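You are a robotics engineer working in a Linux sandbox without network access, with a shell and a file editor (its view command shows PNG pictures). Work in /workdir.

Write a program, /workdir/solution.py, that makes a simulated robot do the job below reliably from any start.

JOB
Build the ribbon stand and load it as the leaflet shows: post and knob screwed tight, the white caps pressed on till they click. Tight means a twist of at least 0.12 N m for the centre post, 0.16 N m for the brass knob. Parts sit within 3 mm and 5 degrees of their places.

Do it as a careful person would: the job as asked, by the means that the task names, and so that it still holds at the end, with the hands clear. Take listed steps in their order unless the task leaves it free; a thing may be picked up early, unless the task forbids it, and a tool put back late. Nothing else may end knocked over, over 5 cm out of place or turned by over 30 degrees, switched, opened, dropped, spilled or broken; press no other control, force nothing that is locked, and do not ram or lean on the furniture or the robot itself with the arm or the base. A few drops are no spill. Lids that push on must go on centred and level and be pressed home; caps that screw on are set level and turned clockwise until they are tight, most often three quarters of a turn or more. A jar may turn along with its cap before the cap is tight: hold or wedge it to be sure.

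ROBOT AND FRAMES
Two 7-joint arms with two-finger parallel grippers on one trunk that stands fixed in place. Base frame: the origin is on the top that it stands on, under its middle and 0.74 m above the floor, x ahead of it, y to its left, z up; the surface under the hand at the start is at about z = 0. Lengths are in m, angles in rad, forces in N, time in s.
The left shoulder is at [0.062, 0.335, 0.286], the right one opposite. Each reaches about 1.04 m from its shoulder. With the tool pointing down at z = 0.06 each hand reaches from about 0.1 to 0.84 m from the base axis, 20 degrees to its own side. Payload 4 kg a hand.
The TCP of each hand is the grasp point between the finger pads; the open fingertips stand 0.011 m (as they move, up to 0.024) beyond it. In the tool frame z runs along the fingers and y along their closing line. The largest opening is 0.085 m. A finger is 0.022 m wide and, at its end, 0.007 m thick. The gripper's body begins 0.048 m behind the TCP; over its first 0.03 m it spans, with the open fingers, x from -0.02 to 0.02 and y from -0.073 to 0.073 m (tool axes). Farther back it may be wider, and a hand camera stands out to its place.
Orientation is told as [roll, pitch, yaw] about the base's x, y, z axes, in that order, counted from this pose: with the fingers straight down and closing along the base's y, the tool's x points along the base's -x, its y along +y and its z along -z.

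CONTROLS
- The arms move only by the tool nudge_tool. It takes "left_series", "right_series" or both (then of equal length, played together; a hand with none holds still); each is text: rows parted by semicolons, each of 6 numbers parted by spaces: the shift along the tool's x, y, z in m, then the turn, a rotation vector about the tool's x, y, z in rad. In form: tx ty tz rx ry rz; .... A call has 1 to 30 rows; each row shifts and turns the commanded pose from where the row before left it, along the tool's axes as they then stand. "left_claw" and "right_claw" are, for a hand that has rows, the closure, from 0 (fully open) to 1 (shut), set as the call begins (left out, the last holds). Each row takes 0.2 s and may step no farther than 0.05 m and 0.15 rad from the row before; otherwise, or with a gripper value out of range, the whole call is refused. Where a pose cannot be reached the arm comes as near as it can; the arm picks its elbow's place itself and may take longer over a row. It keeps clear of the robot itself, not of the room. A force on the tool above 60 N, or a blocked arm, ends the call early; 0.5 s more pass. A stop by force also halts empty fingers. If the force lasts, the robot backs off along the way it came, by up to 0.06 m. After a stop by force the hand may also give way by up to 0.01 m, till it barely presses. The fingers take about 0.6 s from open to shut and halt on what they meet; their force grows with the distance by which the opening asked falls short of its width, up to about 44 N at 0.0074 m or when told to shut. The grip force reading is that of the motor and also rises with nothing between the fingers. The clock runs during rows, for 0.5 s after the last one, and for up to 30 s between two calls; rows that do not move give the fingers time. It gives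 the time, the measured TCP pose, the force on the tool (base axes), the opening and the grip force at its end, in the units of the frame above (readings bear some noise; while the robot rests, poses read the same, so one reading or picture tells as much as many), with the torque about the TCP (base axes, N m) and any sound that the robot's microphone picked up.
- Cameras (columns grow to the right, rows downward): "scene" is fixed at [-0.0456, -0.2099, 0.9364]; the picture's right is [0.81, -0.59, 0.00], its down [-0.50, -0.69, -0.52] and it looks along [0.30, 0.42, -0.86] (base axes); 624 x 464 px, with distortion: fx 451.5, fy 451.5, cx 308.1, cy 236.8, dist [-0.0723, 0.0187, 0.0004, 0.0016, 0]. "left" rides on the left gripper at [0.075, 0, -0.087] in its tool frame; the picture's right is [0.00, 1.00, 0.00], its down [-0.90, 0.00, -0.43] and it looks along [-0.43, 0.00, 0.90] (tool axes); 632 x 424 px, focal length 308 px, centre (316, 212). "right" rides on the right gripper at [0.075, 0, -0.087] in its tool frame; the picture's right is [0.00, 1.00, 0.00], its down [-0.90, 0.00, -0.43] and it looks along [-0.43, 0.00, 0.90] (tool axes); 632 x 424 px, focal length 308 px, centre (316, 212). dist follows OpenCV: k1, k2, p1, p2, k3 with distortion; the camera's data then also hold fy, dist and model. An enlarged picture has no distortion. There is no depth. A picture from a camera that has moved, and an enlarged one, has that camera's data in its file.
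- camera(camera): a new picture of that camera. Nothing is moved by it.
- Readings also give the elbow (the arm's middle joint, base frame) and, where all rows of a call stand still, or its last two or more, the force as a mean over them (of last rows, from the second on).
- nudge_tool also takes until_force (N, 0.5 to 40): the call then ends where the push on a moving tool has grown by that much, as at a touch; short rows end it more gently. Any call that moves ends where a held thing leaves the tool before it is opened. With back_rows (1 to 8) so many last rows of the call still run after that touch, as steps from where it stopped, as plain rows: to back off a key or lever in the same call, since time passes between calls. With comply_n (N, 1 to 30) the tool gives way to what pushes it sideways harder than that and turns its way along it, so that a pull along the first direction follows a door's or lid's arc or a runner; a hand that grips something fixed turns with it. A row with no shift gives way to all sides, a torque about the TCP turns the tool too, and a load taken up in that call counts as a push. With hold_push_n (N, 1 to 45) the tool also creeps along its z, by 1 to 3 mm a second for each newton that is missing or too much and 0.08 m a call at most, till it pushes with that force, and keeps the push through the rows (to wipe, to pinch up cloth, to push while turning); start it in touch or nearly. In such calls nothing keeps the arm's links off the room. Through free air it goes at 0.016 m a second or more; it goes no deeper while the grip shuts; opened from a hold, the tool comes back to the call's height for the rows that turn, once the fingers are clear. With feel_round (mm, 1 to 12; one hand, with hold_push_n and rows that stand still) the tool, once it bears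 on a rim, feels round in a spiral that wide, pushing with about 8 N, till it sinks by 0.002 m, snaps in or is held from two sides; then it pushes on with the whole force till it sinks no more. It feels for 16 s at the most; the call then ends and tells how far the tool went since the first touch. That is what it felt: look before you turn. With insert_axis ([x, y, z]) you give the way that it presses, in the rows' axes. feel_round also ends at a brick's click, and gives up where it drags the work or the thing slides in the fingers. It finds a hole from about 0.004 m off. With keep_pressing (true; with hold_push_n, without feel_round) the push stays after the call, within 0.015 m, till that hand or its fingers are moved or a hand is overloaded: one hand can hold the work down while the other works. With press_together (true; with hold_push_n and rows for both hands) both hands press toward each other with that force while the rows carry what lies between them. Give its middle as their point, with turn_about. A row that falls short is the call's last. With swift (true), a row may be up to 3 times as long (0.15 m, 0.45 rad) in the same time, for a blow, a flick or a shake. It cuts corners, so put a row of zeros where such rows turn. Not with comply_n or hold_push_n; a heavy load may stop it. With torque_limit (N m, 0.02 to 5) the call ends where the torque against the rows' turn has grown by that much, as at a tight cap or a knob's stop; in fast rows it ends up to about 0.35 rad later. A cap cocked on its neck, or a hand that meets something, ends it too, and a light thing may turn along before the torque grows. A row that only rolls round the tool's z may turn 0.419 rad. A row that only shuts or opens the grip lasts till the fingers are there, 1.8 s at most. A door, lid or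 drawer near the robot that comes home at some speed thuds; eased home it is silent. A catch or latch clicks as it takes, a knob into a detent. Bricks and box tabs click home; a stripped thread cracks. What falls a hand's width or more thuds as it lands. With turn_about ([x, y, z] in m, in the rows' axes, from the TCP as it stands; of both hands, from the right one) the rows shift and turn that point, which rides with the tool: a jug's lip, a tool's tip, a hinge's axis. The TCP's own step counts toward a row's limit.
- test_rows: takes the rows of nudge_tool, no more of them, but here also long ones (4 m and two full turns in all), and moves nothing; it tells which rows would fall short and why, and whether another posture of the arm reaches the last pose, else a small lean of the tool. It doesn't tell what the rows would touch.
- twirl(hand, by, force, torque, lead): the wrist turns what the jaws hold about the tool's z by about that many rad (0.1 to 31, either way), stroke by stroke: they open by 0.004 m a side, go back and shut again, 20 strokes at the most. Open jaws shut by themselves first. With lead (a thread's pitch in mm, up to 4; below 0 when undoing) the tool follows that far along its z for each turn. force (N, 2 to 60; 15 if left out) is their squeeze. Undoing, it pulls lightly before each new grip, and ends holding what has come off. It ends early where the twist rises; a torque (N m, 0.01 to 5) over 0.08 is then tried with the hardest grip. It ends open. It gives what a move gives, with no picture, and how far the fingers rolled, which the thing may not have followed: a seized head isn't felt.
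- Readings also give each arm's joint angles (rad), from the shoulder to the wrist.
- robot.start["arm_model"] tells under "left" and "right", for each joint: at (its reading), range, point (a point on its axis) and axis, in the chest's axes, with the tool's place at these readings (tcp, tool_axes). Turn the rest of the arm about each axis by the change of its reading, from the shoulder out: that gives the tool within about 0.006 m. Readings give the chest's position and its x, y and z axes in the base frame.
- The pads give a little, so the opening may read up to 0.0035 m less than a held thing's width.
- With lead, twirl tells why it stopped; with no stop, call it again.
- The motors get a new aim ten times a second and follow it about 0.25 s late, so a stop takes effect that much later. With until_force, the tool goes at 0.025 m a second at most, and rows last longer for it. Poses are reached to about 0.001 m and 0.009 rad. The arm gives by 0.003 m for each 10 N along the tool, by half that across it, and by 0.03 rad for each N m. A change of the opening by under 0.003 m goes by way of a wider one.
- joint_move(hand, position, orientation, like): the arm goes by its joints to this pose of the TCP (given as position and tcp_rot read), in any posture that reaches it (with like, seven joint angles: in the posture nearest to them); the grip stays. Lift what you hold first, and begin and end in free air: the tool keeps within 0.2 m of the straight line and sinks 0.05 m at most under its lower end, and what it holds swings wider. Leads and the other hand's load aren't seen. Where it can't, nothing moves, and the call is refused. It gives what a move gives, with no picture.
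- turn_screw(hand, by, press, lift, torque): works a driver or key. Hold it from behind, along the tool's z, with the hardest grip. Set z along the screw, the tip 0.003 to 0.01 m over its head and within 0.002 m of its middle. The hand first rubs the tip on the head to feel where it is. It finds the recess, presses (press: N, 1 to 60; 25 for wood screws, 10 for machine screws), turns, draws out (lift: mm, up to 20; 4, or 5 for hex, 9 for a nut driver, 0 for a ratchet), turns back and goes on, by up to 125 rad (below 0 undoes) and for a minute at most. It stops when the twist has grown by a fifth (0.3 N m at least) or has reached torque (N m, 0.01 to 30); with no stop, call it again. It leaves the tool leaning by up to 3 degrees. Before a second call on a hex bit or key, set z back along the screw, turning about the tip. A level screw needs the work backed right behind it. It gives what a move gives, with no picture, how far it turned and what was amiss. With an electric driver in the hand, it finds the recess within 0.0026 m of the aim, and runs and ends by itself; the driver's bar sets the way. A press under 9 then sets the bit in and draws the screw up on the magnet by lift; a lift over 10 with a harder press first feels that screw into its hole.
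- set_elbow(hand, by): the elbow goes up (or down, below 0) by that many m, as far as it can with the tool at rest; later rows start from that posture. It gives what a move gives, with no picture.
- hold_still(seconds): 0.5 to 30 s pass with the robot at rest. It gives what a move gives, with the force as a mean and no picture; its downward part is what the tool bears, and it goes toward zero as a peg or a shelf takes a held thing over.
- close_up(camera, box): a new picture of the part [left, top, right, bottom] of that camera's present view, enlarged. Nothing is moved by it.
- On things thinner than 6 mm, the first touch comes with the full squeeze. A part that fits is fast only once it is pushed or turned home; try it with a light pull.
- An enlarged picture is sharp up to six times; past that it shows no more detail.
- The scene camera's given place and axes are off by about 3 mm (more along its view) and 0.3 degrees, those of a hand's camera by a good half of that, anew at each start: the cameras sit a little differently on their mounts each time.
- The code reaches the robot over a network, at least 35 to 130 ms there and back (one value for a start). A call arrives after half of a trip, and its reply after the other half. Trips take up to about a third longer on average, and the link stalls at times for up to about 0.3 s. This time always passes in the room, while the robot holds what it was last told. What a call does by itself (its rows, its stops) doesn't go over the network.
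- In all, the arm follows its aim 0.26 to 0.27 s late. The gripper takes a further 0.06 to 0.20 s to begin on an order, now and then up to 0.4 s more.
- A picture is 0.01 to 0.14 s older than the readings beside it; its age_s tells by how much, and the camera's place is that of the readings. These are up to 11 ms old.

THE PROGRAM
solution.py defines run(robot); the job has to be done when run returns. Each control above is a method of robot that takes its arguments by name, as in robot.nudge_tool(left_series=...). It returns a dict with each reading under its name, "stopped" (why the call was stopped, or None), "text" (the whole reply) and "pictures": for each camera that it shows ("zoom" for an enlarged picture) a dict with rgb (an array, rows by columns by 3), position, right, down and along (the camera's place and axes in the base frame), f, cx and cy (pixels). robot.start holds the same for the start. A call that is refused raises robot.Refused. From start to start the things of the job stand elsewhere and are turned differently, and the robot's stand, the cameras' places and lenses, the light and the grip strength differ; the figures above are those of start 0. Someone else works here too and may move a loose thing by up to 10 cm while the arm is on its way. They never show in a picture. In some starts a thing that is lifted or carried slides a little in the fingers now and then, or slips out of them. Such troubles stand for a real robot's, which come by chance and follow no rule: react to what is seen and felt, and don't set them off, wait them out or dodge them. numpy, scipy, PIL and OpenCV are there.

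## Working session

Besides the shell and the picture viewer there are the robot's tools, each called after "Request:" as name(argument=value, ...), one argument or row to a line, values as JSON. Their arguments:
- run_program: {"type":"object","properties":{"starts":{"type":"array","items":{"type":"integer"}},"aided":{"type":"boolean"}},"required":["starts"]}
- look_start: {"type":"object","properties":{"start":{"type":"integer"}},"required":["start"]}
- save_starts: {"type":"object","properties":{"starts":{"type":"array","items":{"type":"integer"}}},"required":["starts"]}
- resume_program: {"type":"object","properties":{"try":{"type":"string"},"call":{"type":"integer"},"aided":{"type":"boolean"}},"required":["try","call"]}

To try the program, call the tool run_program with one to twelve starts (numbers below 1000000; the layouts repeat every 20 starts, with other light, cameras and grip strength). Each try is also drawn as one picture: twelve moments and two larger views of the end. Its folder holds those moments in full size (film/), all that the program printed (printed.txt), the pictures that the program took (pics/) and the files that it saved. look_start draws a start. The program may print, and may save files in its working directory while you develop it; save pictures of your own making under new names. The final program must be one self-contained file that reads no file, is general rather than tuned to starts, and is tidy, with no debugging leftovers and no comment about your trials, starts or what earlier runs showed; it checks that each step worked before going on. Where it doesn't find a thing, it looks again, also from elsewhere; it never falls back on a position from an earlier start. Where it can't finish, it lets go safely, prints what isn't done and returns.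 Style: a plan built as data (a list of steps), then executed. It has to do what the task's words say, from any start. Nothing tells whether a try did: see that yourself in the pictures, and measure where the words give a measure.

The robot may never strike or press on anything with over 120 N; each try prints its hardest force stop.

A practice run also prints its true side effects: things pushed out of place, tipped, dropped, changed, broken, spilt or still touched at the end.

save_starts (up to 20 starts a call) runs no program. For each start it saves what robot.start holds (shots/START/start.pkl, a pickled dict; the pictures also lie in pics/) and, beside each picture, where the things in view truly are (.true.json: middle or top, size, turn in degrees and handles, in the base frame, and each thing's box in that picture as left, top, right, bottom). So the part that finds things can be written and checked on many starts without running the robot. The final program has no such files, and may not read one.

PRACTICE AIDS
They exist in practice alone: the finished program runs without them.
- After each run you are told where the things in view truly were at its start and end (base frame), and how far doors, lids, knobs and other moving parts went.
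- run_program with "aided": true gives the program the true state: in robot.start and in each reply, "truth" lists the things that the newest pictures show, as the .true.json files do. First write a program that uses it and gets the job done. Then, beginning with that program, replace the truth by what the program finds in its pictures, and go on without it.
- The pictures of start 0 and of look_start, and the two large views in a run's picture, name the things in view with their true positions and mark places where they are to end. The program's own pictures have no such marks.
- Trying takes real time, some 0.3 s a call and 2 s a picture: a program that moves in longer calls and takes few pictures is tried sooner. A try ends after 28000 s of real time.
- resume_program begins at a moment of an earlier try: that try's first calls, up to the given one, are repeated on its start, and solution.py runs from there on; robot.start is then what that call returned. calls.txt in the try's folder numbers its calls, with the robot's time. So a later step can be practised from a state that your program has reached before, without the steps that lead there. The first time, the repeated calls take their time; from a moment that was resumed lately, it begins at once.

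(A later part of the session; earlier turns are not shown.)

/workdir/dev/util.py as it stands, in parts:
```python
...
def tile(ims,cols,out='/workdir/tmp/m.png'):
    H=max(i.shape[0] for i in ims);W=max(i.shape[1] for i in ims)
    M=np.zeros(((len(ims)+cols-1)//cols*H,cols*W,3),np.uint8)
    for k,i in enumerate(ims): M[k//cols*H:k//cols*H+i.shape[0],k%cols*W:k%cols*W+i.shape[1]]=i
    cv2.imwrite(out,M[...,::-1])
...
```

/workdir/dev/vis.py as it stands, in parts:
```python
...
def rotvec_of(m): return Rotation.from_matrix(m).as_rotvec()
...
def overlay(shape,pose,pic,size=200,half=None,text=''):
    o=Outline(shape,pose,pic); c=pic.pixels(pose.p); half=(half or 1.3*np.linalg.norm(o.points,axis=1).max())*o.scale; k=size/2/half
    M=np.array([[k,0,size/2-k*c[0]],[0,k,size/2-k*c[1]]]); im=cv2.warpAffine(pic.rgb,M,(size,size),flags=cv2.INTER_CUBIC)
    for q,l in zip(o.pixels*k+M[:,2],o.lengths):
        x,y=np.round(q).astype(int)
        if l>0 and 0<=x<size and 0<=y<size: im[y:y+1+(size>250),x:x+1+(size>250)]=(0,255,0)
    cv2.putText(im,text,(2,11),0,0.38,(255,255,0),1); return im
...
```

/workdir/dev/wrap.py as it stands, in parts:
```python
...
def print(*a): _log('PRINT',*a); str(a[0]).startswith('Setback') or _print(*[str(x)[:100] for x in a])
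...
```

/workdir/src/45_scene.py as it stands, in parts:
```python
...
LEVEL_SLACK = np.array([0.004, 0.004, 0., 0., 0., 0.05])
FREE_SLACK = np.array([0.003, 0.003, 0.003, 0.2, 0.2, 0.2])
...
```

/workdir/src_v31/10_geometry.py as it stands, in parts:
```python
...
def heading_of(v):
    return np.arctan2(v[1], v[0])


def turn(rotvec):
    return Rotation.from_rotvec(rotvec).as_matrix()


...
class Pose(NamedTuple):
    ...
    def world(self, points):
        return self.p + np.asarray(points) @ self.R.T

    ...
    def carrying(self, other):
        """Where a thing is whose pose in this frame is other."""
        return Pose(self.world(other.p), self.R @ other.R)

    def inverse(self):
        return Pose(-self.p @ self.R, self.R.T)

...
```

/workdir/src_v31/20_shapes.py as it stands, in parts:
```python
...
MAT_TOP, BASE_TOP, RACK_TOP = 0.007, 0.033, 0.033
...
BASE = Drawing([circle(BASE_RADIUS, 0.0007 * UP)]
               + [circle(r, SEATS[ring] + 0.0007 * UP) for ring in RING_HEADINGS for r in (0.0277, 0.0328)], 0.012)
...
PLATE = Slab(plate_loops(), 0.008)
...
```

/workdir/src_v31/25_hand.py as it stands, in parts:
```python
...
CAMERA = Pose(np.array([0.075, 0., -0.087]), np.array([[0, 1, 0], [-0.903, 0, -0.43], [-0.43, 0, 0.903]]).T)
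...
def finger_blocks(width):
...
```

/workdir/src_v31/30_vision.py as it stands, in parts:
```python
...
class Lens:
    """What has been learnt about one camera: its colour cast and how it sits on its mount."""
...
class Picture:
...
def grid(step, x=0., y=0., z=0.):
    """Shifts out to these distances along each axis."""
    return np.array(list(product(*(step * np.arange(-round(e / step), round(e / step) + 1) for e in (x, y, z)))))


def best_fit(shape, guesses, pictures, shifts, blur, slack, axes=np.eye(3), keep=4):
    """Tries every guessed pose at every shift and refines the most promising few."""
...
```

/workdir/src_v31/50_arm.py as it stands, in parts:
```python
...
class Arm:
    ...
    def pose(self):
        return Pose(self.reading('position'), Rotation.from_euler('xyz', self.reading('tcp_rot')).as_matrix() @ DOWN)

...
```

View /workdir/tmp/s1015.png

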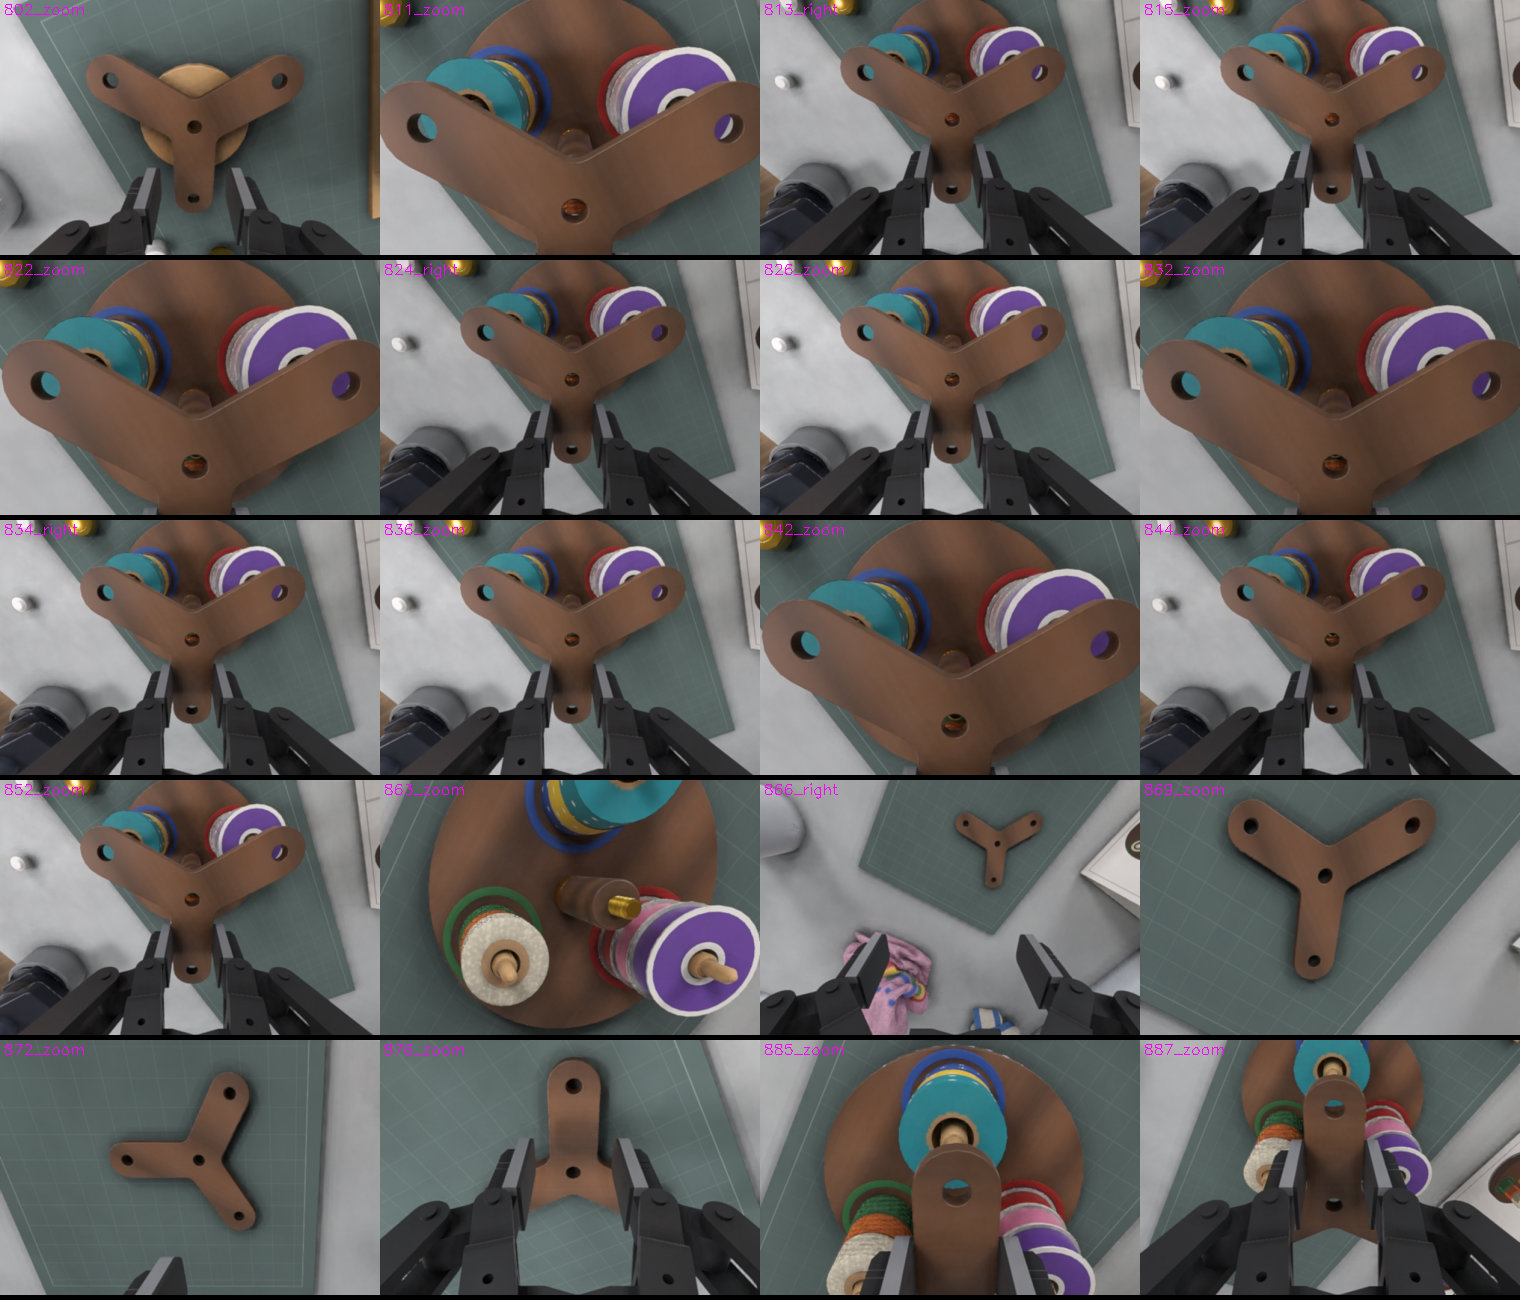

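View /workdir/tmp/s1007.png

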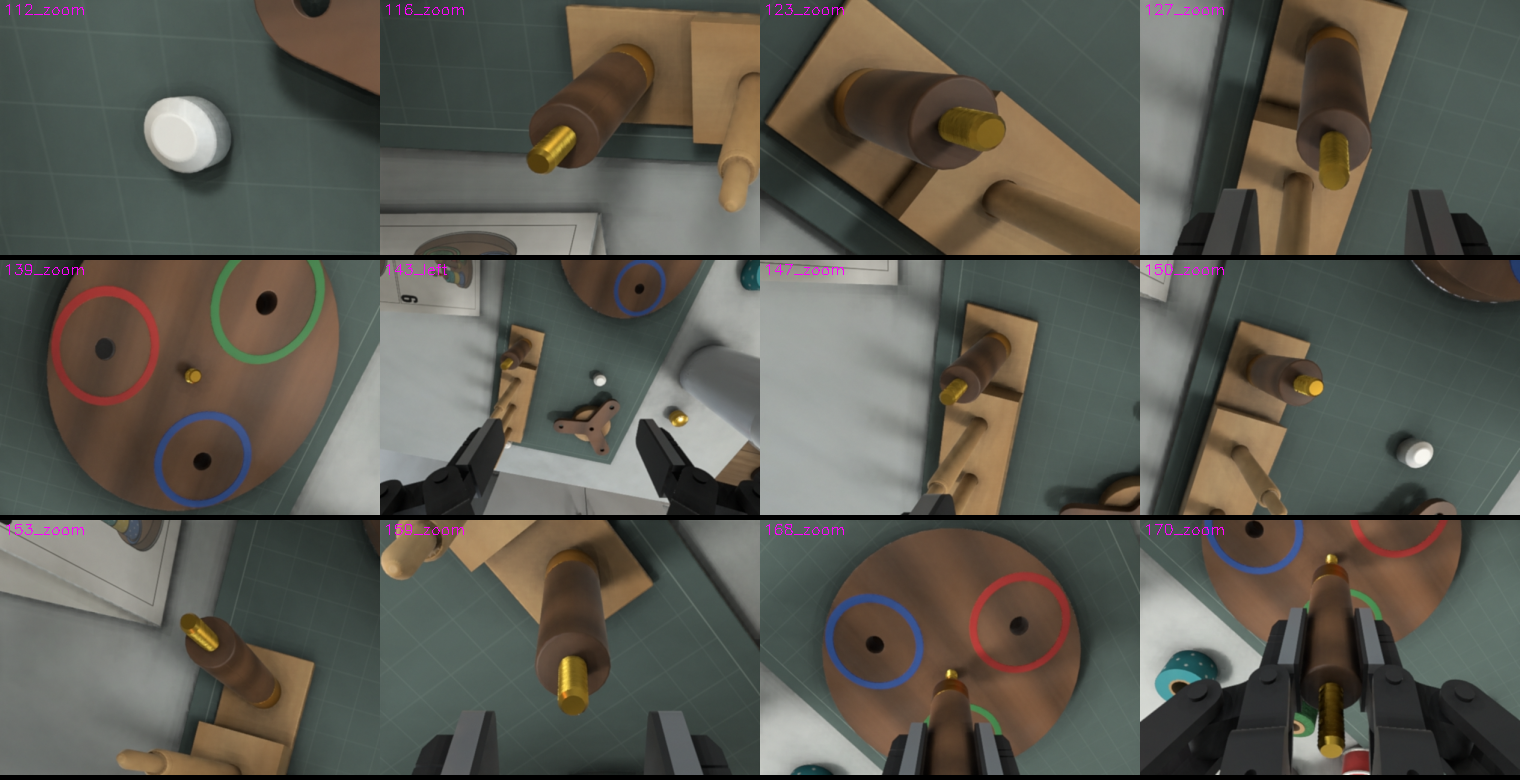

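```bash
cd /workdir && cat src/30* src/25*; sed -n 1,118p src/20* | grep -n -i -B1 -A12 "plate" | head -90; cat runs/047_start1015/pics/815_zoom.json; cat dev/vis.py
```

```text
# ---------------------------------------------------------------- pictures

@dataclass
class Lens:
    """What has been learnt about one camera: its colour cast and how it sits on its mount."""
    grey: np.ndarray
    error: Pose = ORIGIN

    def balance(self, pictures):
        """Takes the table, the commonest light and pale thing in view, as neutral grey."""
        colours = np.concatenate([p.rgb[p.clear > 0][::17] for p in pictures]).astype(np.float32)
        for paleness in (0.75, 0.92):
            balanced = colours / self.grey
            pale = colours[balanced.min(1) > paleness * balanced.max(1)]
            self.grey = np.median(pale[pale.sum(1) > 0.8 * np.median(pale.sum(1))], axis=0)


def sample(image, pixels):
    """The image's values at a table of pixel positions; 0 outside it."""
    return cv2.remap(image, np.clip(pixels, -9, 9999).astype(np.float32), None, cv2.INTER_LINEAR)


def edge_field(balanced):
    """The edges of an image as vectors of doubled angle and of length up to 1."""
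    smooth = cv2.GaussianBlur(np.log(balanced + 0.3, dtype=np.float32), (0, 0), 1.)
    gx, gy = (cv2.Sobel(smooth, -1, *order, scale=1 / 8) for order in ((1, 0), (0, 1)))
    field = np.dstack([(gx * gx - gy * gy).sum(2), (2 * gx * gy).sum(2)])
    return field / (cv2.dilate(np.linalg.norm(field, axis=2), np.ones((5, 5)))[..., None] + 0.012 ** 2)


def edge_across(field, nx, ny):
    """How clearly, up to 1, an edge runs across the direction (nx, ny)."""
    return np.clip(field[..., 0] * (nx * nx - ny * ny) + field[..., 1] * 2 * nx * ny, -1, 1)


class Picture:
    def __init__(self, data, lens, fingers):
        self.rgb, self.lens, self.f = np.asarray(data['rgb'], np.uint8), lens, data['f']
        self.centre = np.array([data['cx'], data['cy']]) - 0.5
        axes = np.array([data['right'], data['down'], data['along']]).T
        self.given = Pose(np.array(data['position'], float), Rotation.from_matrix(axes).as_matrix())
        self.clear = np.ones(self.rgb.shape[:2], np.uint8)
        for corners in fingers:
            self.hide(corners)

    def hide(self, corners):
        cv2.fillConvexPoly(self.clear, cv2.convexHull(self.pixels(corners).astype(np.int32)), 0)

    @property
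    def camera(self):
        return self.given.carrying(self.lens.error)

    def pixels(self, points):
        seen = self.camera.local(points)
        return self.centre + self.f * seen[..., :2] / np.maximum(seen[..., 2:], 0.002)

    def scale(self, point):
        """Pixels per metre at that point."""
        return self.f / max(self.camera.local(point)[2], 0.02)

    def shows(self, point):
        return bool(sample(self.clear, self.pixels(point)[None, None]).item())

    def tint(self, colour):
        return likeness(self.rgb / self.lens.grey, colour) * self.clear

    @cached_property
    def edge_levels(self):
        """The edge field, from fine to coarse."""
        levels = [edge_field(self.rgb / self.lens.grey) * self.clear[..., None]]
        while len(levels) < 6:
            levels.append(cv2.pyrDown(levels[-1]) * (1.4 if len(levels) == 1 else 1.8))
        return levels

    def edge_strength(self, pixels, normals, level=0):
        return edge_across(sample(self.edge_levels[level], pixels / 2 ** level), *normals.T)


class Outline:
    """The edges that a shape at some pose would leave in a picture."""

    def __init__(self, shape, pose, picture):
        points, spans = shape.edges(pose.local(picture.camera.p))
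        pixels = picture.pixels(pose.world(points))
        along = picture.pixels(pose.world(points + spans / 2)) - pixels
        keep = sample(picture.clear, pixels[None])[0] > 0
        self.picture, self.pose, self.scale = picture, pose, picture.scale(pose.p)
        self.points, self.pixels = points, pixels
        self.normals = unit(along[:, ::-1] * [1, -1])
        self.lengths = keep * 2 * np.linalg.norm(along, axis=1) / self.scale

    def support(self, shifts, blur):
        """For each shift of the shape, by how many metres found edges outweigh missing ones."""
        level = int(np.clip(np.round(np.log2(blur * self.scale * 1.5)), 0, 5))
        pixels = self.picture.pixels(self.pose.world(self.points) + shifts[:, None])
        return (self.picture.edge_strength(pixels, self.normals, level) - 0.25) @ self.lengths

    def nearest_edges(self, reach):
        """For each point, where along its normal the best edge within reach lies, and how clear it is."""
        reach = max(reach * self.scale, 2.)
        steps = np.arange(-np.ceil(reach) - 2, np.ceil(reach) + 2.1, 0.5)[:, None]
        strength = self.picture.edge_strength(self.pixels + steps[..., None] * self.normals, self.normals).clip(0)
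        best = (strength * np.exp(-(steps / reach) ** 2)).argmax(0)
        offset = steps[best, 0]
        for _ in range(2):
            peak = strength * (np.abs(steps - offset) < 1.8) + 1e-9
            offset = (peak * steps).sum(0) / peak.sum(0)
        clearness = strength[best, np.arange(len(best))] * (self.lengths > 0)
        return (self.pixels * self.normals).sum(1) + offset, clearness

    def misfit(self, pose, found, clearness):
        """How far, in metres, the edges of the shape at this pose lie from those found."""
        across = (self.picture.pixels(pose.world(self.points)) * self.normals).sum(1)
        return (across - found) * clearness / self.scale


class Fit(NamedTuple):
    pose: Pose
    support: float      # grows with the length of edge that was found
    share: float        # the share of the expected edges that was found


def judged(shape, pose, pictures):
    outlines = [Outline(shape, pose, picture) for picture in pictures]
    support = sum(outline.support(np.zeros((1, 3)), 0.0003)[0] for outline in outlines)
    return Fit(pose, support, 0.25 + support / (sum(outline.lengths.sum() for outline in outlines) + 0.005))


def refined(shape, start, pictures, slack, reach=0.002, axes=np.eye(3)):
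    """Draws a shape onto the nearest edges; slack is the shift and turn it may need, along these axes."""
    def moved(x):
        return Pose(start.p + axes @ (x * slack)[:3], turn(axes @ (x * slack)[3:]) @ start.R)

    x = np.zeros(6)
    for reach in np.geomspace(reach, 0.0005, 6):
        outlines = [Outline(shape, moved(x), picture) for picture in pictures]
        edges = [outline.nearest_edges(reach) for outline in outlines]
        misfit, *probes = (np.concatenate([o.misfit(pose, *e) for o, e in zip(outlines, edges)])
                           for pose in map(moved, [x, *(x + 0.01 * np.eye(6))]))
        slope, step = (np.array(probes) - misfit) / 0.01, np.zeros(6)
        for _ in range(4):
            weighted = slope / ((misfit + step @ slope) ** 2 + (reach / 2) ** 2)
            step = -np.linalg.solve(weighted @ slope.T + 4 * np.eye(6), weighted @ misfit + 4 * x)
        x = x + step
    return judged(shape, moved(x), pictures)


def grid(step, x=0., y=0., z=0.):
    """Shifts out to these distances along each axis."""
    return np.array(list(product(*(step * np.arange(-round(e / step), round(e / step) + 1) for e in (x, y, z)))))


def best_fit(shape, guesses, pictures, shifts, blur, slack, axes=np.eye(3), keep=4):
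    """Tries every guessed pose at every shift and refines the most promising few."""
    rough = []
    for guess in guesses:
        support = sum(Outline(shape, guess, picture).support(shifts, blur) for picture in pictures)
        rough.append((support.max(), guess.shifted(shifts[support.argmax()])))
    rough.sort(key=lambda entry: -entry[0])
    fits = [refined(shape, pose, pictures, slack, 2 * blur, axes) for _, pose in rough[:keep]]
    return max(fits, key=lambda fit: fit.support)


def likeness(balanced, colour):
    """From 0 to 1, how well each pixel of a balanced image matches a named colour."""
    hue, saturation = COLOURS[colour]
    h, s, v = cv2.split(cv2.cvtColor(balanced.astype(np.float32), cv2.COLOR_RGB2HSV))
    off = np.radians(h - hue)
    miss = (((s * np.cos(off) - saturation) / (0.05 + 0.22 * saturation)) ** 2
            + (s * np.sin(off) / (0.05 + 0.08 * saturation)) ** 2)
    return (v > 0.25) / (1 + miss ** 3)


class TopView:
    """A picture redrawn as a map of the level plane at some height."""
    STEP = 0.0015

    def __init__(self, picture, z=0.02):
        eye = picture.camera.p
        span = 1.1 * (eye[2] - z)
        steps = np.arange(-span, span, self.STEP)
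        self.eye = eye
        self.places = np.dstack([*np.meshgrid(eye[0] + steps, eye[1] + steps), np.full((len(steps),) * 2, z)])
        pixels = picture.pixels(self.places)
        self.valid = (sample(picture.clear, pixels) > 0) & (apart(self.places, eye) < span)
        self.colours = (sample(picture.rgb, pixels) / picture.lens.grey).astype(np.float32)

    def mean(self, image, radius):
        return cv2.blur(image.astype(np.float32), (2 * round(radius / self.STEP) + 1,) * 2)

    def enclosed(self, radius):
        """From 0 to 1, how fully edges surround each place at about this distance."""
        field = edge_field(self.colours) * (self.mean(self.valid, 0.005) > 0.99)[..., None]
        near, far = 0.8 * radius / self.STEP, round(1.45 * radius / self.STEP)
        total = 0
        for out in toward(np.arange(12) * np.pi / 6)[:, :2]:
            spoke = cv2.line(np.zeros((2 * far + 1,) * 2, np.uint8),
                             *(np.round(far + r * out).astype(int).tolist() for r in (near, far)), 1)
            total += np.log(cv2.dilate(edge_across(field, *out.tolist()), spoke).clip(0.1))
        return np.exp(total / 12)

    def blobs(self, colour, radius):
        """(strength, place) of the patches of this colour and about this size."""
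        mask = likeness(self.colours, colour) * self.valid
        if colour == 'white':       # the table has the same colour, so only edges tell
            strength = 0.5 * self.mean(mask, 0.5 * radius) * self.enclosed(radius)
        else:
            strength = self.mean(mask, 0.8 * radius) - self.mean(mask, 2 * radius)
        strength = cv2.GaussianBlur(strength, (0, 0), 0.2 * radius / self.STEP)
        peaks = (strength > 0.12) & (strength == cv2.dilate(strength, np.ones((15, 15))))
        return list(zip(strength[peaks], self.places[peaks]))


# ---------------------------------------------------------------- the hand's own shape

OPEN = 0.085
CAMERA = Pose(np.array([0.075, 0., -0.087]), np.array([[0, 1, 0], [-0.903, 0, -0.43], [-0.43, 0, 0.903]]).T)


def fingertip(width):
    """How far the fingers, which swing on an arc, reach beyond the TCP at this opening."""
    return np.sqrt(0.0572 ** 2 - (width / 2 - 0.0065) ** 2) - 0.0331


def lofted(sections):
    """Blocks of eight corners between cross-sections given as (z, x from, x to, y from, y to)."""
    rings = [[(x, y, z) for x in (x0, x1) for y in (y0, y1)] for z, x0, x1, y0, y1 in sections]
    return [np.array(a + b) for a, b in zip(rings, rings[1:])]


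def finger_blocks(width):
    tip, pad = fingertip(width), width / 2
    finger = lofted([(tip, -0.011, 0.011, pad, pad + 0.008),
                     (tip - 0.006, -0.011, 0.011, pad, pad + 0.014),
                     (tip - 0.036, -0.012, 0.012, pad, pad + 0.018),
                     (tip - 0.048, -0.019, 0.019, pad + 0.002, pad + 0.031),
                     (-0.066, -0.02, 0.02, 0.008 + pad / 3, 0.064 + pad / 5),
                     (-0.093, -0.02, 0.02, 0.008, 0.07)])
    return finger + [block * [1, -1, 1] for block in finger]


@lru_cache(64)
def hand_balls(width):
    """The hand as balls (x, y, z, radius) in the tool's frame."""
    blocks = (finger_blocks(width)
              + lofted([(-0.048, -0.02, 0.02, -0.03, 0.03), (-0.08, -0.022, 0.022, -0.035, 0.035)])
              + lofted([(-0.084, 0.075, 0.09, -0.015, 0.015), (-0.105, 0.05, 0.1, -0.015, 0.015)])
              + lofted([(-0.085, -0.054, -0.03, -0.018, 0.018), (-0.122, -0.054, -0.03, -0.018, 0.018)])
              + lofted([(-0.143, 0.03, 0.08, -0.047, 0.047), (-0.165, 0.03, 0.08, -0.047, 0.047)]))
    sides = [block[[i, i | bit]] for block in blocks for i in range(8) for bit in (1, 2, 4) if not i & bit]
    palm = np.linspace([-0.02, 0, -0.048], [0.02, 0, -0.048], 5)
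    points = np.unique(np.concatenate([pieces(sides, 0.012)[0], *blocks, palm]).round(4), axis=0)
    wrist = [(0, 0, z, 0.046) for z in np.arange(-0.125, -0.34, -0.025)]
    return np.r_[np.c_[points, np.zeros(len(points))], wrist]


83-
84:def plate_loops():
85-    arm = np.r_[[[0.008, -0.014, 0]], circle(0.014, SEATS['red'], -np.pi / 2, np.pi / 2), [[0.008, 0.014, 0]]]
86-    return ([arm @ turn(UP * a).T for a in RING_HEADINGS.values()]
87-            + [circle(0.0046, seat)[::-1] for seat in SEATS.values()])
88-
89-
90-def leaflet_lines():
91-    across = [[(-LEAFLET_HALF, up), (LEAFLET_HALF, up)] for up in (0.005, 0.1, 0.189)]
92-    upward = [[(side, 0.005), (side, up)]
93-              for side, up in ((-LEAFLET_HALF, 0.19), (-0.052, 0.1), (0.1, 0.19), (LEAFLET_HALF, 0.19))]
94-    return [[LEAFLET_SLOPE * up + [0, side, 0] for side, up in line] for line in across + upward]
95-
96-
--
101-LEAFLET = Drawing(leaflet_lines(), 0.015)
102:PLATE = Slab(plate_loops(), 0.008)
103-POST = Lathed([(21.8, 0), (21.8, 83.8), (7.7, 83.8), (7.7, 104), (6, 105)], [(21.8, 15.8)])
104-PEG = Lathed([(11.9, 0), (11.9, 103.5), (6.9, 103.5), (6.9, 121.8), (2.4, 126)], blunt=[3])
105-SPOOL = Lathed([(54, 0), (54, 1.2), (49.5, 1.2), (49.5, 24.8), (54, 24.8), (54, 26)],
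106-               [(d, z) for d in (15, 21.2, 48.8) for z in (0, 26)])
107-TAPE = Lathed([(48, 0), (48, 26)], [(d, z) for d in (19, 23) for z in (0, 26)])
108-BOBBIN = Lathed([(24, 0), (24, 2.4), (43.6, 2.4), (43.6, 23.6), (24, 23.6), (24, 26)], [(15, 0), (15, 26)])
109-KNOB = Lathed([(18, 0), (18, 8), (29.6, 8), (29.6, 20.9), (22.4, 24)], [(8.6, 0), (29.6, 16)])
110-CAP = Lathed([(16.6, 0), (19.8, 3.6), (19.8, 15.2), (11, 19)], [(7.7, 0), (19.8, 11.7)], blunt=[1])
111-
112-# Hue in degrees and saturation, once the table's grey has been made neutral.
113-COLOURS = {'red': (1, 0.66), 'orange': (21, 0.72), 'brown': (22, 0.43), 'wood': (30, 0.48),
114-           'cream': (40, 0.16), 'brass': (42, 0.78), 'yellow': (46, 0.74), 'green': (125, 0.38),
{"position": [0.3386, 0.0921, 0.2704], "right": [0.8649, -0.502, -0.0], "down": [-0.4529, -0.7803, 0.4315], "along": [-0.2167, -0.3731, -0.9021], "f": 308.1, "cx": 316.0, "cy": 212.0, "age_s": 0.046}import sys,pickle,glob,time
exec(''.join(open(f).read() for f in sorted(glob.glob('/workdir/src/*.py'))))
sys.path.insert(0,'/workdir/dev')
from util import tile
def rotvec_of(m): return Rotation.from_matrix(m).as_rotvec()
Pose.lean=property(lambda s:np.arctan2(s.R[2,0],-s.R[2,2]))
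def survey(f):
    D=pickle.load(open(f,'rb')); L={s:Lens(np.full(3,150,np.float32)) for s in('left','right')}
    P=[Picture(d['pic'],L[d['side']],[Pose(d['p'],d['R']).world(b) for b in finger_blocks(0.085)]) for d in D]
    for l in L.values(): l.balance([p for p in P if p.lens is l])
    T=list({(t['name'],tuple(t['centre'])):t for d in D for t in d['truth']}.values())
    return P,T
def overlay(shape,pose,pic,size=200,half=None,text=''):
    o=Outline(shape,pose,pic); c=pic.pixels(pose.p); half=(half or 1.3*np.linalg.norm(o.points,axis=1).max())*o.scale; k=size/2/half
    M=np.array([[k,0,size/2-k*c[0]],[0,k,size/2-k*c[1]]]); im=cv2.warpAffine(pic.rgb,M,(size,size),flags=cv2.INTER_CUBIC)
    for q,l in zip(o.pixels*k+M[:,2],o.lengths):
        x,y=np.round(q).astype(int)
        if l>0 and 0<=x<size and 0<=y<size: im[y:y+1+(size>250),x:x+1+(size>250)]=(0,255,0)
    cv2.putText(im,text,(2,11),0,0.38,(255,255,0),1); return im
np.set_printoptions(precision=4,suppress=True,linewidth=180)
def unpic(d):
    p=Picture.__new__(Picture); p.rgb=cv2.imdecode(d['rgb'],-1); p.clear=cv2.imdecode(d['clear'],-1); p.f=d['f']; p.centre=d['centre']; p.given=Pose(*d['given']); p.lens=Lens(d['grey'],Pose(*d['error'])); return p
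def rundir(n,s=''): return sorted(glob.glob('/workdir/runs/%03d_start%s'%(n,s if s!='' else '*')))[0]
def fits(n,s=''):
    F=pickle.load(open(rundir(n,s)+'/fits.pkl','rb'))
    for f in F: f['pose']=Pose(*f['pose']); f['guess']=Pose(*f['guess']); f['tool']=Pose(*f['tool']); f['S']=globals()[f['shape']]
    return {f['k']:f for f in F}
def pics(f): return [unpic(d) for d in f['pics']]
def show(F,ks,size=300,cols=4,half=None):
    tile([overlay(F[k]['S'],F[k]['pose'],p,size,half,'%d %s %.2f'%(k,F[k]['who'][:18],F[k]['share'])) for k in ks for p in pics(F[k])],cols)
def scene_of(n,s='',i=0):
    S=pickle.load(open(rundir(n,s)+'/states.pkl','rb')); st=S[sorted(S)[i]]
    sc=Scene([np.array([0.062,0.335,0.286]),np.array([0.062,-0.335,0.286])]); sc.base,sc.mat=Pose(*st['base']),Pose(*st['mat']); sc.fixed=[Block(*b) for b in st['fixed']]; sc.clutter=[Block(*b) for b in st.get('clutter',[])]
    for p,(pose,m) in zip(sc.parts,st['parts']): p.pose,p.mounted=(None if pose is None else Pose(*pose)),m
    return sc
```

```bash
cd /workdir && cat > tmp/p.py <<'EOF'
exec(open('dev/vis.py').read())
import json
d='runs/047_start1015/pics/'
L=Lens(np.full(3,150,np.float32))
def load(n,w=0.027):
    j=json.load(open(d+n+'.json')); j['rgb']=cv2.imread(d+n+'.png')[...,::-1]
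    p=Picture(j,L,[]); tool=p.given.carrying(CAMERA.inverse())
    return Picture(j,L,[tool.world(b) for b in finger_blocks(w)]),tool
ims=[]
true=Pose(np.array([0.315,0.05,BASE_TOP]),np.eye(3))
for n in ('811_zoom','822_zoom','832_zoom','842_zoom','863_zoom','885_zoom'):
    p,tool=load(n)
    near=best_fit(BASE,[true],[p],grid(0.001,0.004,0.004),0.0007,LEVEL_SLACK)
    print(n,'tool',tool.p,np.degrees(tool.heading).round(1),'base',near.pose.p,np.degrees(heading_of(near.pose.R[:,0])).round(2),round(near.support,3))
    ims.append(overlay(BASE,near.pose,p,380,text=n))
for n in ('815_zoom','826_zoom','836_zoom','844_zoom','852_zoom','887_zoom'):
    p,tool=load(n)
    g=Pose(np.array([0.315,0.05,0.16]),np.eye(3))
    gs=[Pose(g.p,turn(tool.R[:,1]*a)) for a in np.arange(-0.3,0.31,0.05)]
    f=best_fit(PLATE,gs,[p],grid(0.002,0.008,0.008,0.012),0.001,FREE_SLACK,keep=8)
    h=tool.inverse().carrying(f.pose)
    print(n,'plate',f.pose.p,np.degrees(rotvec_of(f.pose.R)).round(1),round(f.share,2),'held',h.p,h.R[:,2])
    ims.append(overlay(PLATE,f.pose,p,380,text=n))
tile(ims,4)
EOF
python tmp/p.py
```

```text
811_zoom tool [0.3009 0.0271 0.1835] 59.9 base [0.3173 0.0496 0.033 ] -0.07 0.024
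822_zoom tool [0.3009 0.0263 0.1777] 59.8 base [0.3175 0.0498 0.033 ] -0.02 0.054
832_zoom tool [0.3012 0.0257 0.1785] 59.9 base [0.3174 0.0496 0.033 ] 0.0 0.047
842_zoom tool [0.3016 0.0273 0.1784] 59.9 base [0.3175 0.0497 0.033 ] -0.03 0.075
863_zoom tool [ 0.2838 -0.0363  0.2329] 119.9 base [0.3164 0.052  0.033 ] -0.07 0.34
885_zoom tool [0.3018 0.0739 0.1834] 119.7 base [0.3165 0.0521 0.033 ] -0.12 0.236
815_zoom plate [0.317  0.0519 0.1607] [-1.1  0.3 -0.1] 0.54 held [0.0296 0.0015 0.0228] [ 0.018  -0.0048 -1.    ]
826_zoom plate [0.3172 0.0515 0.1553] [-0.4 -0.1 -0.1] 0.55 held [0.0297 0.0015 0.0228] [ 0.0187 -0.0056 -1.    ]
836_zoom plate [0.3175 0.0509 0.1562] [-0.4 -0.1 -0. ] 0.54 held [0.0297 0.0015 0.0228] [ 0.0187 -0.0047 -1.    ]
844_zoom plate [0.3179 0.0524 0.156 ] [-0.4 -0.1 -0. ] 0.57 held [0.0297 0.0015 0.0228] [ 0.0189 -0.0048 -1.    ]
852_zoom plate [0.3174 0.0493 0.1553] [-0.4 -0.1 -0.1] 0.54 held [0.0297 0.0015 0.0228] [ 0.0191 -0.0049 -1.    ]
887_zoom plate [0.3172 0.0508 0.1614] [-0.4 -0.6 -0.2] 0.47 held [-0.0274  0.0019  0.0222] [-0.     -0.005  -1.0001]
```

View /workdir/tmp/m.png

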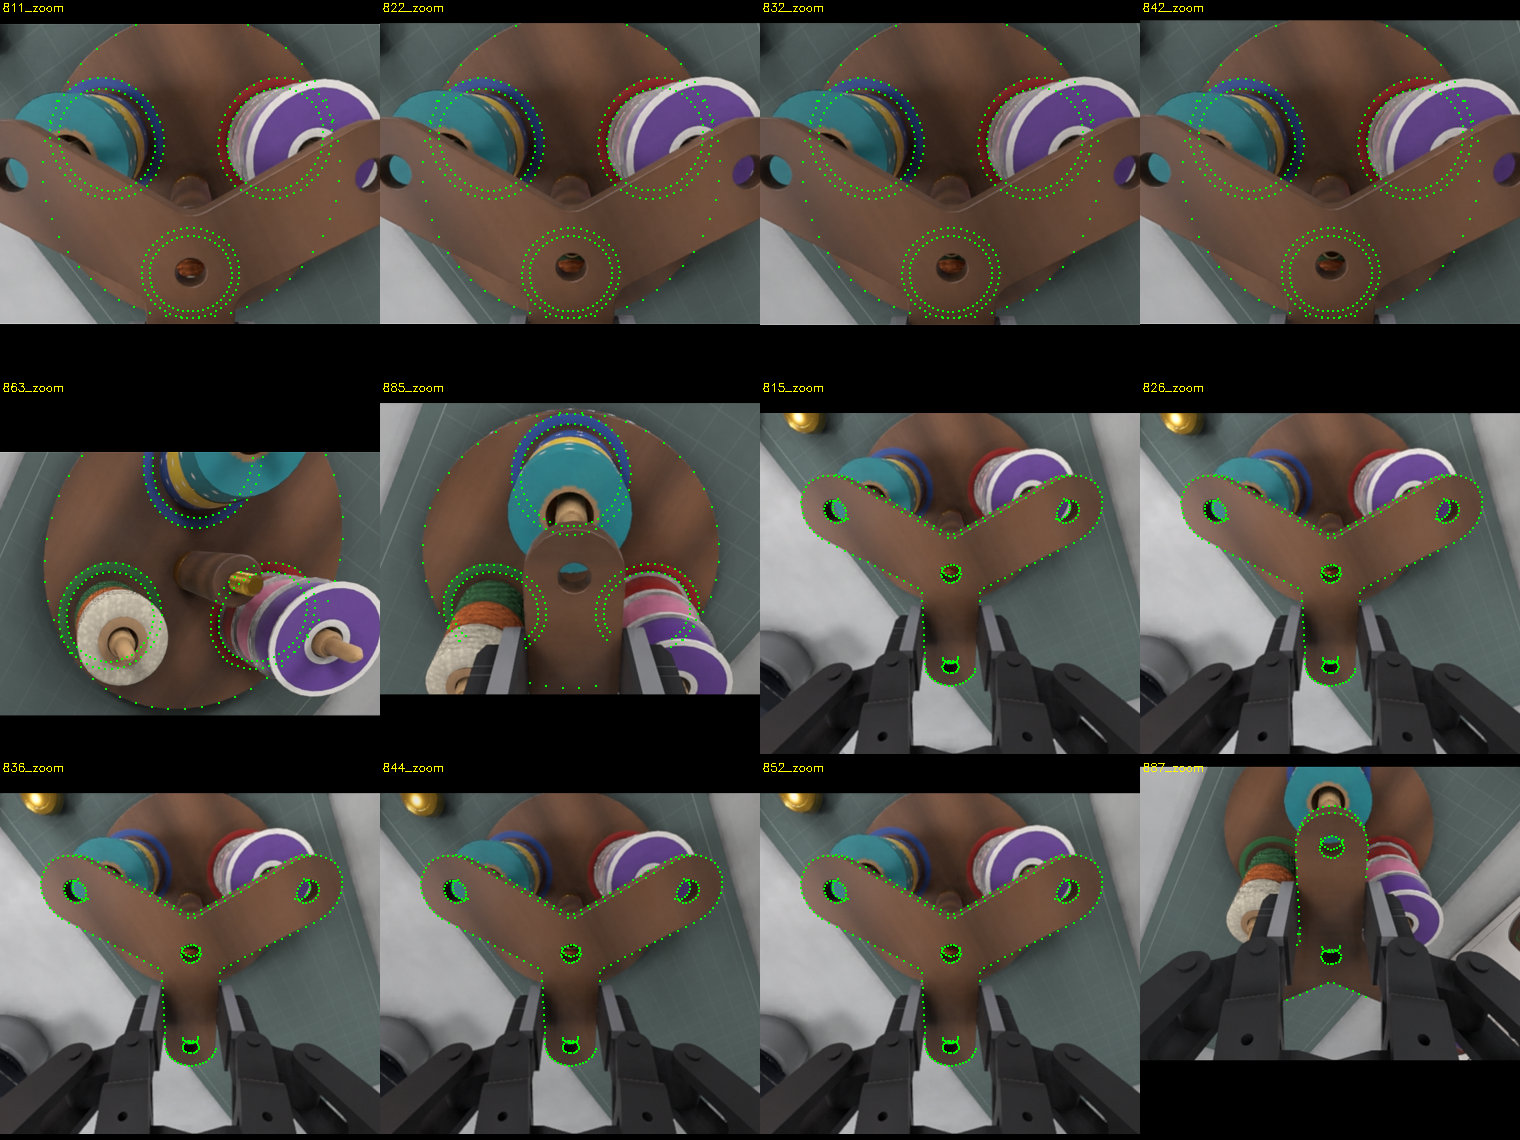

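```bash
cd /workdir && cmp solution.py final_v31.py && cat src/40* && sed -n '1,117p;160,190p' src/45*; grep -n -i -E "open\(|pickle|truth|debug|trial|import os|imwrite|start [0-9]" solution.py
```

```text
# ---------------------------------------------------------------- what is in the way

class Block(NamedTuple):
    """An obstacle: a rounded rectangle that rises from the table up to top, leaning back by slope."""
    x: float
    y: float
    top: float
    radius: float
    heading: float = 0.
    half_x: float = 0.
    half_y: float = 0.
    slope: float = 0.


def distances(points, blocks):
    """From each point (rows) to each block (columns); below 0 inside it."""
    x, y, top, radius, heading, half_x, half_y, slope = np.asarray(blocks, np.float32).T
    px, py, pz = np.atleast_2d(points).astype(np.float32).T[..., None]
    cos, sin = np.cos(heading), np.sin(heading)
    u = np.abs((px - x) * cos + (py - y) * sin - slope * pz) - half_x
    v = np.abs((py - y) * cos - (px - x) * sin) - half_y

    def outside(a, b):
        return np.sqrt(np.maximum(a, 0) ** 2 + np.maximum(b, 0) ** 2) + np.minimum(np.maximum(a, b), 0)

    return outside(outside(u, v) - radius, pz - top)


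def gaps(pose, balls, blocks):
    """How far a hand at this pose stays from each block."""
    result = distances(pose.world([0, 0, -0.12]), blocks)[0] - 0.27
    near = result < 0.04
    result[near] = (distances(pose.world(balls[:, :3]), blocks[near]) - balls[:, 3:]).min(0)
    return result


def crowding(pose, balls, blocks):
    """A cost for being near things; infinite where the hand would touch one."""
    gap = gaps(pose, balls, blocks)
    return np.inf if gap.min() < 0.001 else (np.clip(1 - gap / 0.02, 0, 1) ** 3).sum()


def in_sight(eye, point, blocks):
    return distances(point + np.linspace(0.04, 1, 40)[:, None] * (eye - point), blocks).min() > 0


def floor_under(point, blocks):
    """The height of the highest block that is below this point."""
    over = distances(at_height(point, -0.01), blocks)[0] < 0
    return blocks[over & (blocks[:, 2] < point[2]), 2].max(initial=0.)


def half_height(shape, axis):
    """How far a part with this axis reaches below its middle."""
    return (shape.radii * np.hypot(*axis[:2]) - shape.levels * axis[2]).max()


@dataclass(eq=False)
class Part:
    name: str
    kind: Kind
    colour: str
    pose: Pose = None       # of its middle, with z from foot to top; None while it is not found
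    last_seen: np.ndarray = None
    mounted: bool = False
    spoilt: tuple = ()      # poses of the hand in grasps that failed
    setbacks: int = 0

    @property
    def shape(self):
        return self.kind.shape

    @property
    def is_long(self):
        return self.shape in (POST, PEG)

    @property
    def is_roll(self):
        return self.shape in (SPOOL, TAPE, BOBBIN)

    def ends(self, pose):
        return pose.world(np.outer([-0.5, 0.5], UP * self.shape.height))

    def core(self, pose):
        """Points well within its outline."""
        if self.shape is PLATE:
            return pose.world([share * SEATS[ring] for ring in RING_HEADINGS for share in (0.25, 0.5, 0.75)])
        return np.linspace(*self.ends(pose), 12)[1:9]

    def block(self):
        axis = self.pose.R[:, 2]
        return Block(*self.pose.p[:2], self.pose.p[2] + half_height(self.shape, -axis), self.shape.radius,
                     heading_of(axis), max(0., np.hypot(*axis[:2]) * (self.shape.height - self.shape.radius) / 2))

    def blocks(self):
        if self.shape is not PLATE:
            return [self.block()]
        arms = [self.pose.R @ SEATS[ring] / 2 for ring in RING_HEADINGS]
        return [Block(*(self.pose.p + arm)[:2], self.block().top, 0.015, heading_of(arm), 0.028) for arm in arms]

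    def balls(self, held):
        """Its bulk, for keeping it clear of things while it is carried."""
        levels = np.linspace(-0.5, 0.5, 2 + int(self.shape.height / 0.03)) * self.shape.height
        points = held.world(np.concatenate([circle(self.shape.radius, UP * z)[::2] for z in levels]))
        return np.c_[points, np.zeros(len(points))]


# ---------------------------------------------------------------- finding things

FLAT_SLACK = np.array([0.004, 0.004, 0.002, 0., 0., 0.05])      # shift and turn that a fit may need
LEVEL_SLACK = np.array([0.004, 0.004, 0., 0., 0., 0.05])
FREE_SLACK = np.array([0.003, 0.003, 0.003, 0.2, 0.2, 0.2])
MAST = (-0.02, 0.)          # where the mast of the robot's scene camera rises
SEEN = 0.28                 # a thing counts as seen from this share of its edges on
WORTH_A_LOOK = 0.015        # the support from which an outline is looked at more closely


def nearest(pictures, point, count):
    showing = [picture for picture in pictures if picture.shows(point)] or pictures
    return sorted(showing, key=lambda picture: apart(picture.camera.p, point))[:count]


def turned(point, headings):
    return [Pose(point, turn(UP * heading)) for heading in headings]


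def tilted(tilts):
    """Rotations by each (tilt, count): by that tilt, to that many sides."""
    return [turn(toward(2 * np.pi * i / count) * tilt) for tilt, count in tilts for i in range(count)]


ALL_TILTS = tilted([(tilt, 1 + int(21 * np.sin(tilt))) for tilt in np.linspace(0, np.pi, 11)])


class Scene:
    """What has been seen on the table so far."""

    def __init__(self, shoulders):
        self.parts = [Part(f'{step.colour} {step.kind}', KINDS[step.kind], step.colour) for step in PLAN]
        self.base = self.mat = None
        self.table = Block(0.33, 0, 1., 0., 0., 0.4, 1.)
        self.clutter = []
        self.fixed = [Block(0, 0, 0., 9.),                                  # the table
                      Block(0.82, 0, 2., 0., 0., 0.1, 2.),                  # the wall behind it
                      Block(0.005, 0, 0.11, 0.06), Block(*MAST, 2., 0.05),  # the mast and its foot
                      *(Block(x, y, 2., 0.058) for x, y, _ in shoulders)]

    def ground(self):
        """The blocks of all that is no loose part."""
        return np.array(self.fixed + ([] if self.base is None else [Block(*self.base.p[:2], BASE_TOP, BASE_RADIUS)]))

    def part_blocks(self, without=None):
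        return [block for part in self.parts if part.pose is not None and part is not without
                for block in part.blocks()]

    def blocks(self, without=None):
        clutter = [cell for cell in self.clutter if without is None or without.pose is None
                   or apart(cell, without.pose.p) > without.shape.radius + 0.02]
        return np.array([*self.ground(), *self.part_blocks(without), *clutter])

    def move_base(self, base):
        for part in self.parts:
            if part.mounted:
                part.pose = base.carrying(self.base.inverse().carrying(part.pose))
        self.base = base

    def sightings(self, views, colour, radius):
        """Places of such patches that no known thing accounts for, the clearest first."""
        blobs = [(*blob, view.eye) for view in views for blob in view.blobs(colour, radius)]
        known = self.part_blocks()
        places = []
        for _, place, eye in sorted(blobs, key=lambda blob: -blob[0]):
            if (all(apart(place, other) > 0.012 + radius for other in places)
                    and distances(place, [self.table]).item() < 0
                    and not (known and distances(at_height(place, 0), known).min() < 0.004)
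                    and in_sight(eye, place + 0.04 * (eye - place), self.fixed + known)):
                places.append(place)
        return places

    def fixture(self, name, fits):
        fit = max(fits, key=lambda f: f.support, default=None)
        if fit is None or fit.share < SEEN:
            raise Mishap(f'the {name} was not seen')
        return fit.pose, heading_of(fit.pose.R[:, 0])

    def find_fixtures(self, pictures, views):
        """The base, its mat, the leaflet, and the rack with the post and the pegs."""
        base, heading = self.fixture('base', [
            best_fit(BASE, turned(at_height(place, BASE_TOP), np.arange(-1.1, 1.1, 0.1)),
                     nearest(pictures, place, 2), grid(0.003, 0.024, 0.024), 0.002, FLAT_SLACK)
            for place in self.sightings(views, 'brown', BASE_RADIUS)[:4]])
        base = max(turned(at_height(base.p, BASE_TOP), heading + np.array(list(RING_HEADINGS.values()))),
                   key=lambda pose: self.ring_match(pose, nearest(pictures, pose.p, 1)[0]))
        around = sorted(pictures, key=lambda p: apart(p.camera.p, base.p))
        mat, mat_heading = self.fixture('mat', [
            best_fit(MAT, turned(at_height(base.p, MAT_TOP), np.arange(-0.3, 0.31, 0.025)), around[:7],
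                     grid(0.008, 0.05, 0.08), 0.004, FLAT_SLACK)])
        rough = best_fit(LEAFLET, turned(at_height(base.p + [0.23, 0, 0], 0), np.arange(-0.42, 0.43, 0.035)),
                         around[:6], grid(0.008, 0.1, 0.18), 0.004, FLAT_SLACK, keep=6).pose
        leaflet, leaflet_heading = self.fixture('leaflet', [        # its panels repeat, so a fit may be off by one
            best_fit(LEAFLET, [rough.shifted(aside * rough.R[:, 1])], around[:7], grid(0.003, 0.003, 0.027), 0.002,
                     FLAT_SLACK) for aside in np.arange(-0.15, 0.16, 0.05)])
        rack, rack_heading = self.fixture('rack', [
            best_fit(RACK, turned(at_height(place, RACK_TOP), np.arange(0, 6.28, 0.1)), nearest(pictures, place, 2),
                     grid(0.006, 0.07, 0.07), 0.003, FLAT_SLACK, keep=6)
            for place in self.sightings(views, 'wood', 0.03)[:4]])
        self.base, self.mat, self.table = base, mat, self.table._replace(y=base.p[1] - 0.14, half_y=0.64)
        self.fixed += [Block(0, mat.p[1] - 0.85, 2., 0., 0., 2., 0.1),      # the wall at the table's end
                       Block(*mat.p[:2], MAT_TOP, 0.002, mat_heading, *MAT_HALF),
                       Block(*leaflet.world([0.1, 0, 0])[:2], 0.275, 0., leaflet_heading, 0.1, LEAFLET_HALF + 0.006,
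                             LEAFLET_SLOPE[0] / LEAFLET_SLOPE[2]),
                       Block(*rack.world([0, -0.0275, 0])[:2], RACK_TOP, 0.002, rack_heading, 0.025, 0.1025)]
        racked = [part for part in self.parts if part.is_long]
        for part, along in zip(racked, (-0.105, -0.05, 0., 0.05)):
            part.pose = Pose(at_height(rack.world([0, along, 0]), 0.013 + part.shape.height / 2), np.eye(3))

    @staticmethod
    def ring_match(base, picture):
        total = 0
        for ring in RING_HEADINGS:
            pixels = picture.pixels(base.world(circle(0.03, SEATS[ring])))
            total += likeness(sample(picture.rgb, pixels[None]) / picture.lens.grey, ring).mean()
        return total


    def find_parts(self, pictures, views):
        """Rough places for the parts that have none, the largest first."""
        for part in sorted(self.parts, key=lambda p: -p.shape.radius):
            if part.pose is not None:
                continue
            places = self.sightings(views, part.colour, min(part.shape.radius, 0.03))
            if part.shape is CAP:
                part.pose = self.resting_poses(part, places[0])[0] if places else None
                continue
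            fits = [best_fit(part.shape, [pose for pose in self.resting_poses(part, place) if abs(pose.R[2, 2]) > 0.9],
                             nearest(pictures, place, 2), grid(0.003, 0.015, 0.015, 0.003), 0.0015, FREE_SLACK, keep=2)
                    for place in places[:3]]
            fit = max(fits, key=lambda f: f.support, default=None)
            part.pose = fit.pose if fit and fit.share > 0.2 else None
            if part.shape is PLATE and part.pose is not None and part.pose.p[2] > 0.02:
                self.fixed.append(Block(*part.pose.p[:2], 0.023, 0.035))        # the disc that it rests on

    def find_clutter(self, views):
        """Large coloured patches that are no part of the job, such as cloths."""
        known, cells = self.blocks()[1:], set()
        for view in views:
            hue, saturation, _ = cv2.split(cv2.cvtColor(view.colours, cv2.COLOR_RGB2HSV))
            covered = view.mean(view.valid & (saturation > 0.2) & (hue > 190), 0.012) > 0.9
            places = view.places[covered & (np.abs(view.places[..., 1] - view.eye[1]) < 0.25)][::9]
            cells |= {tuple(cell) for cell in (places[distances(places, known).min(1) > 0.02, :2] / 0.03).round()}
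        self.clutter = [Block(0.03 * i, 0.03 * j, 0.05, 0.022) for i, j in cells]
```

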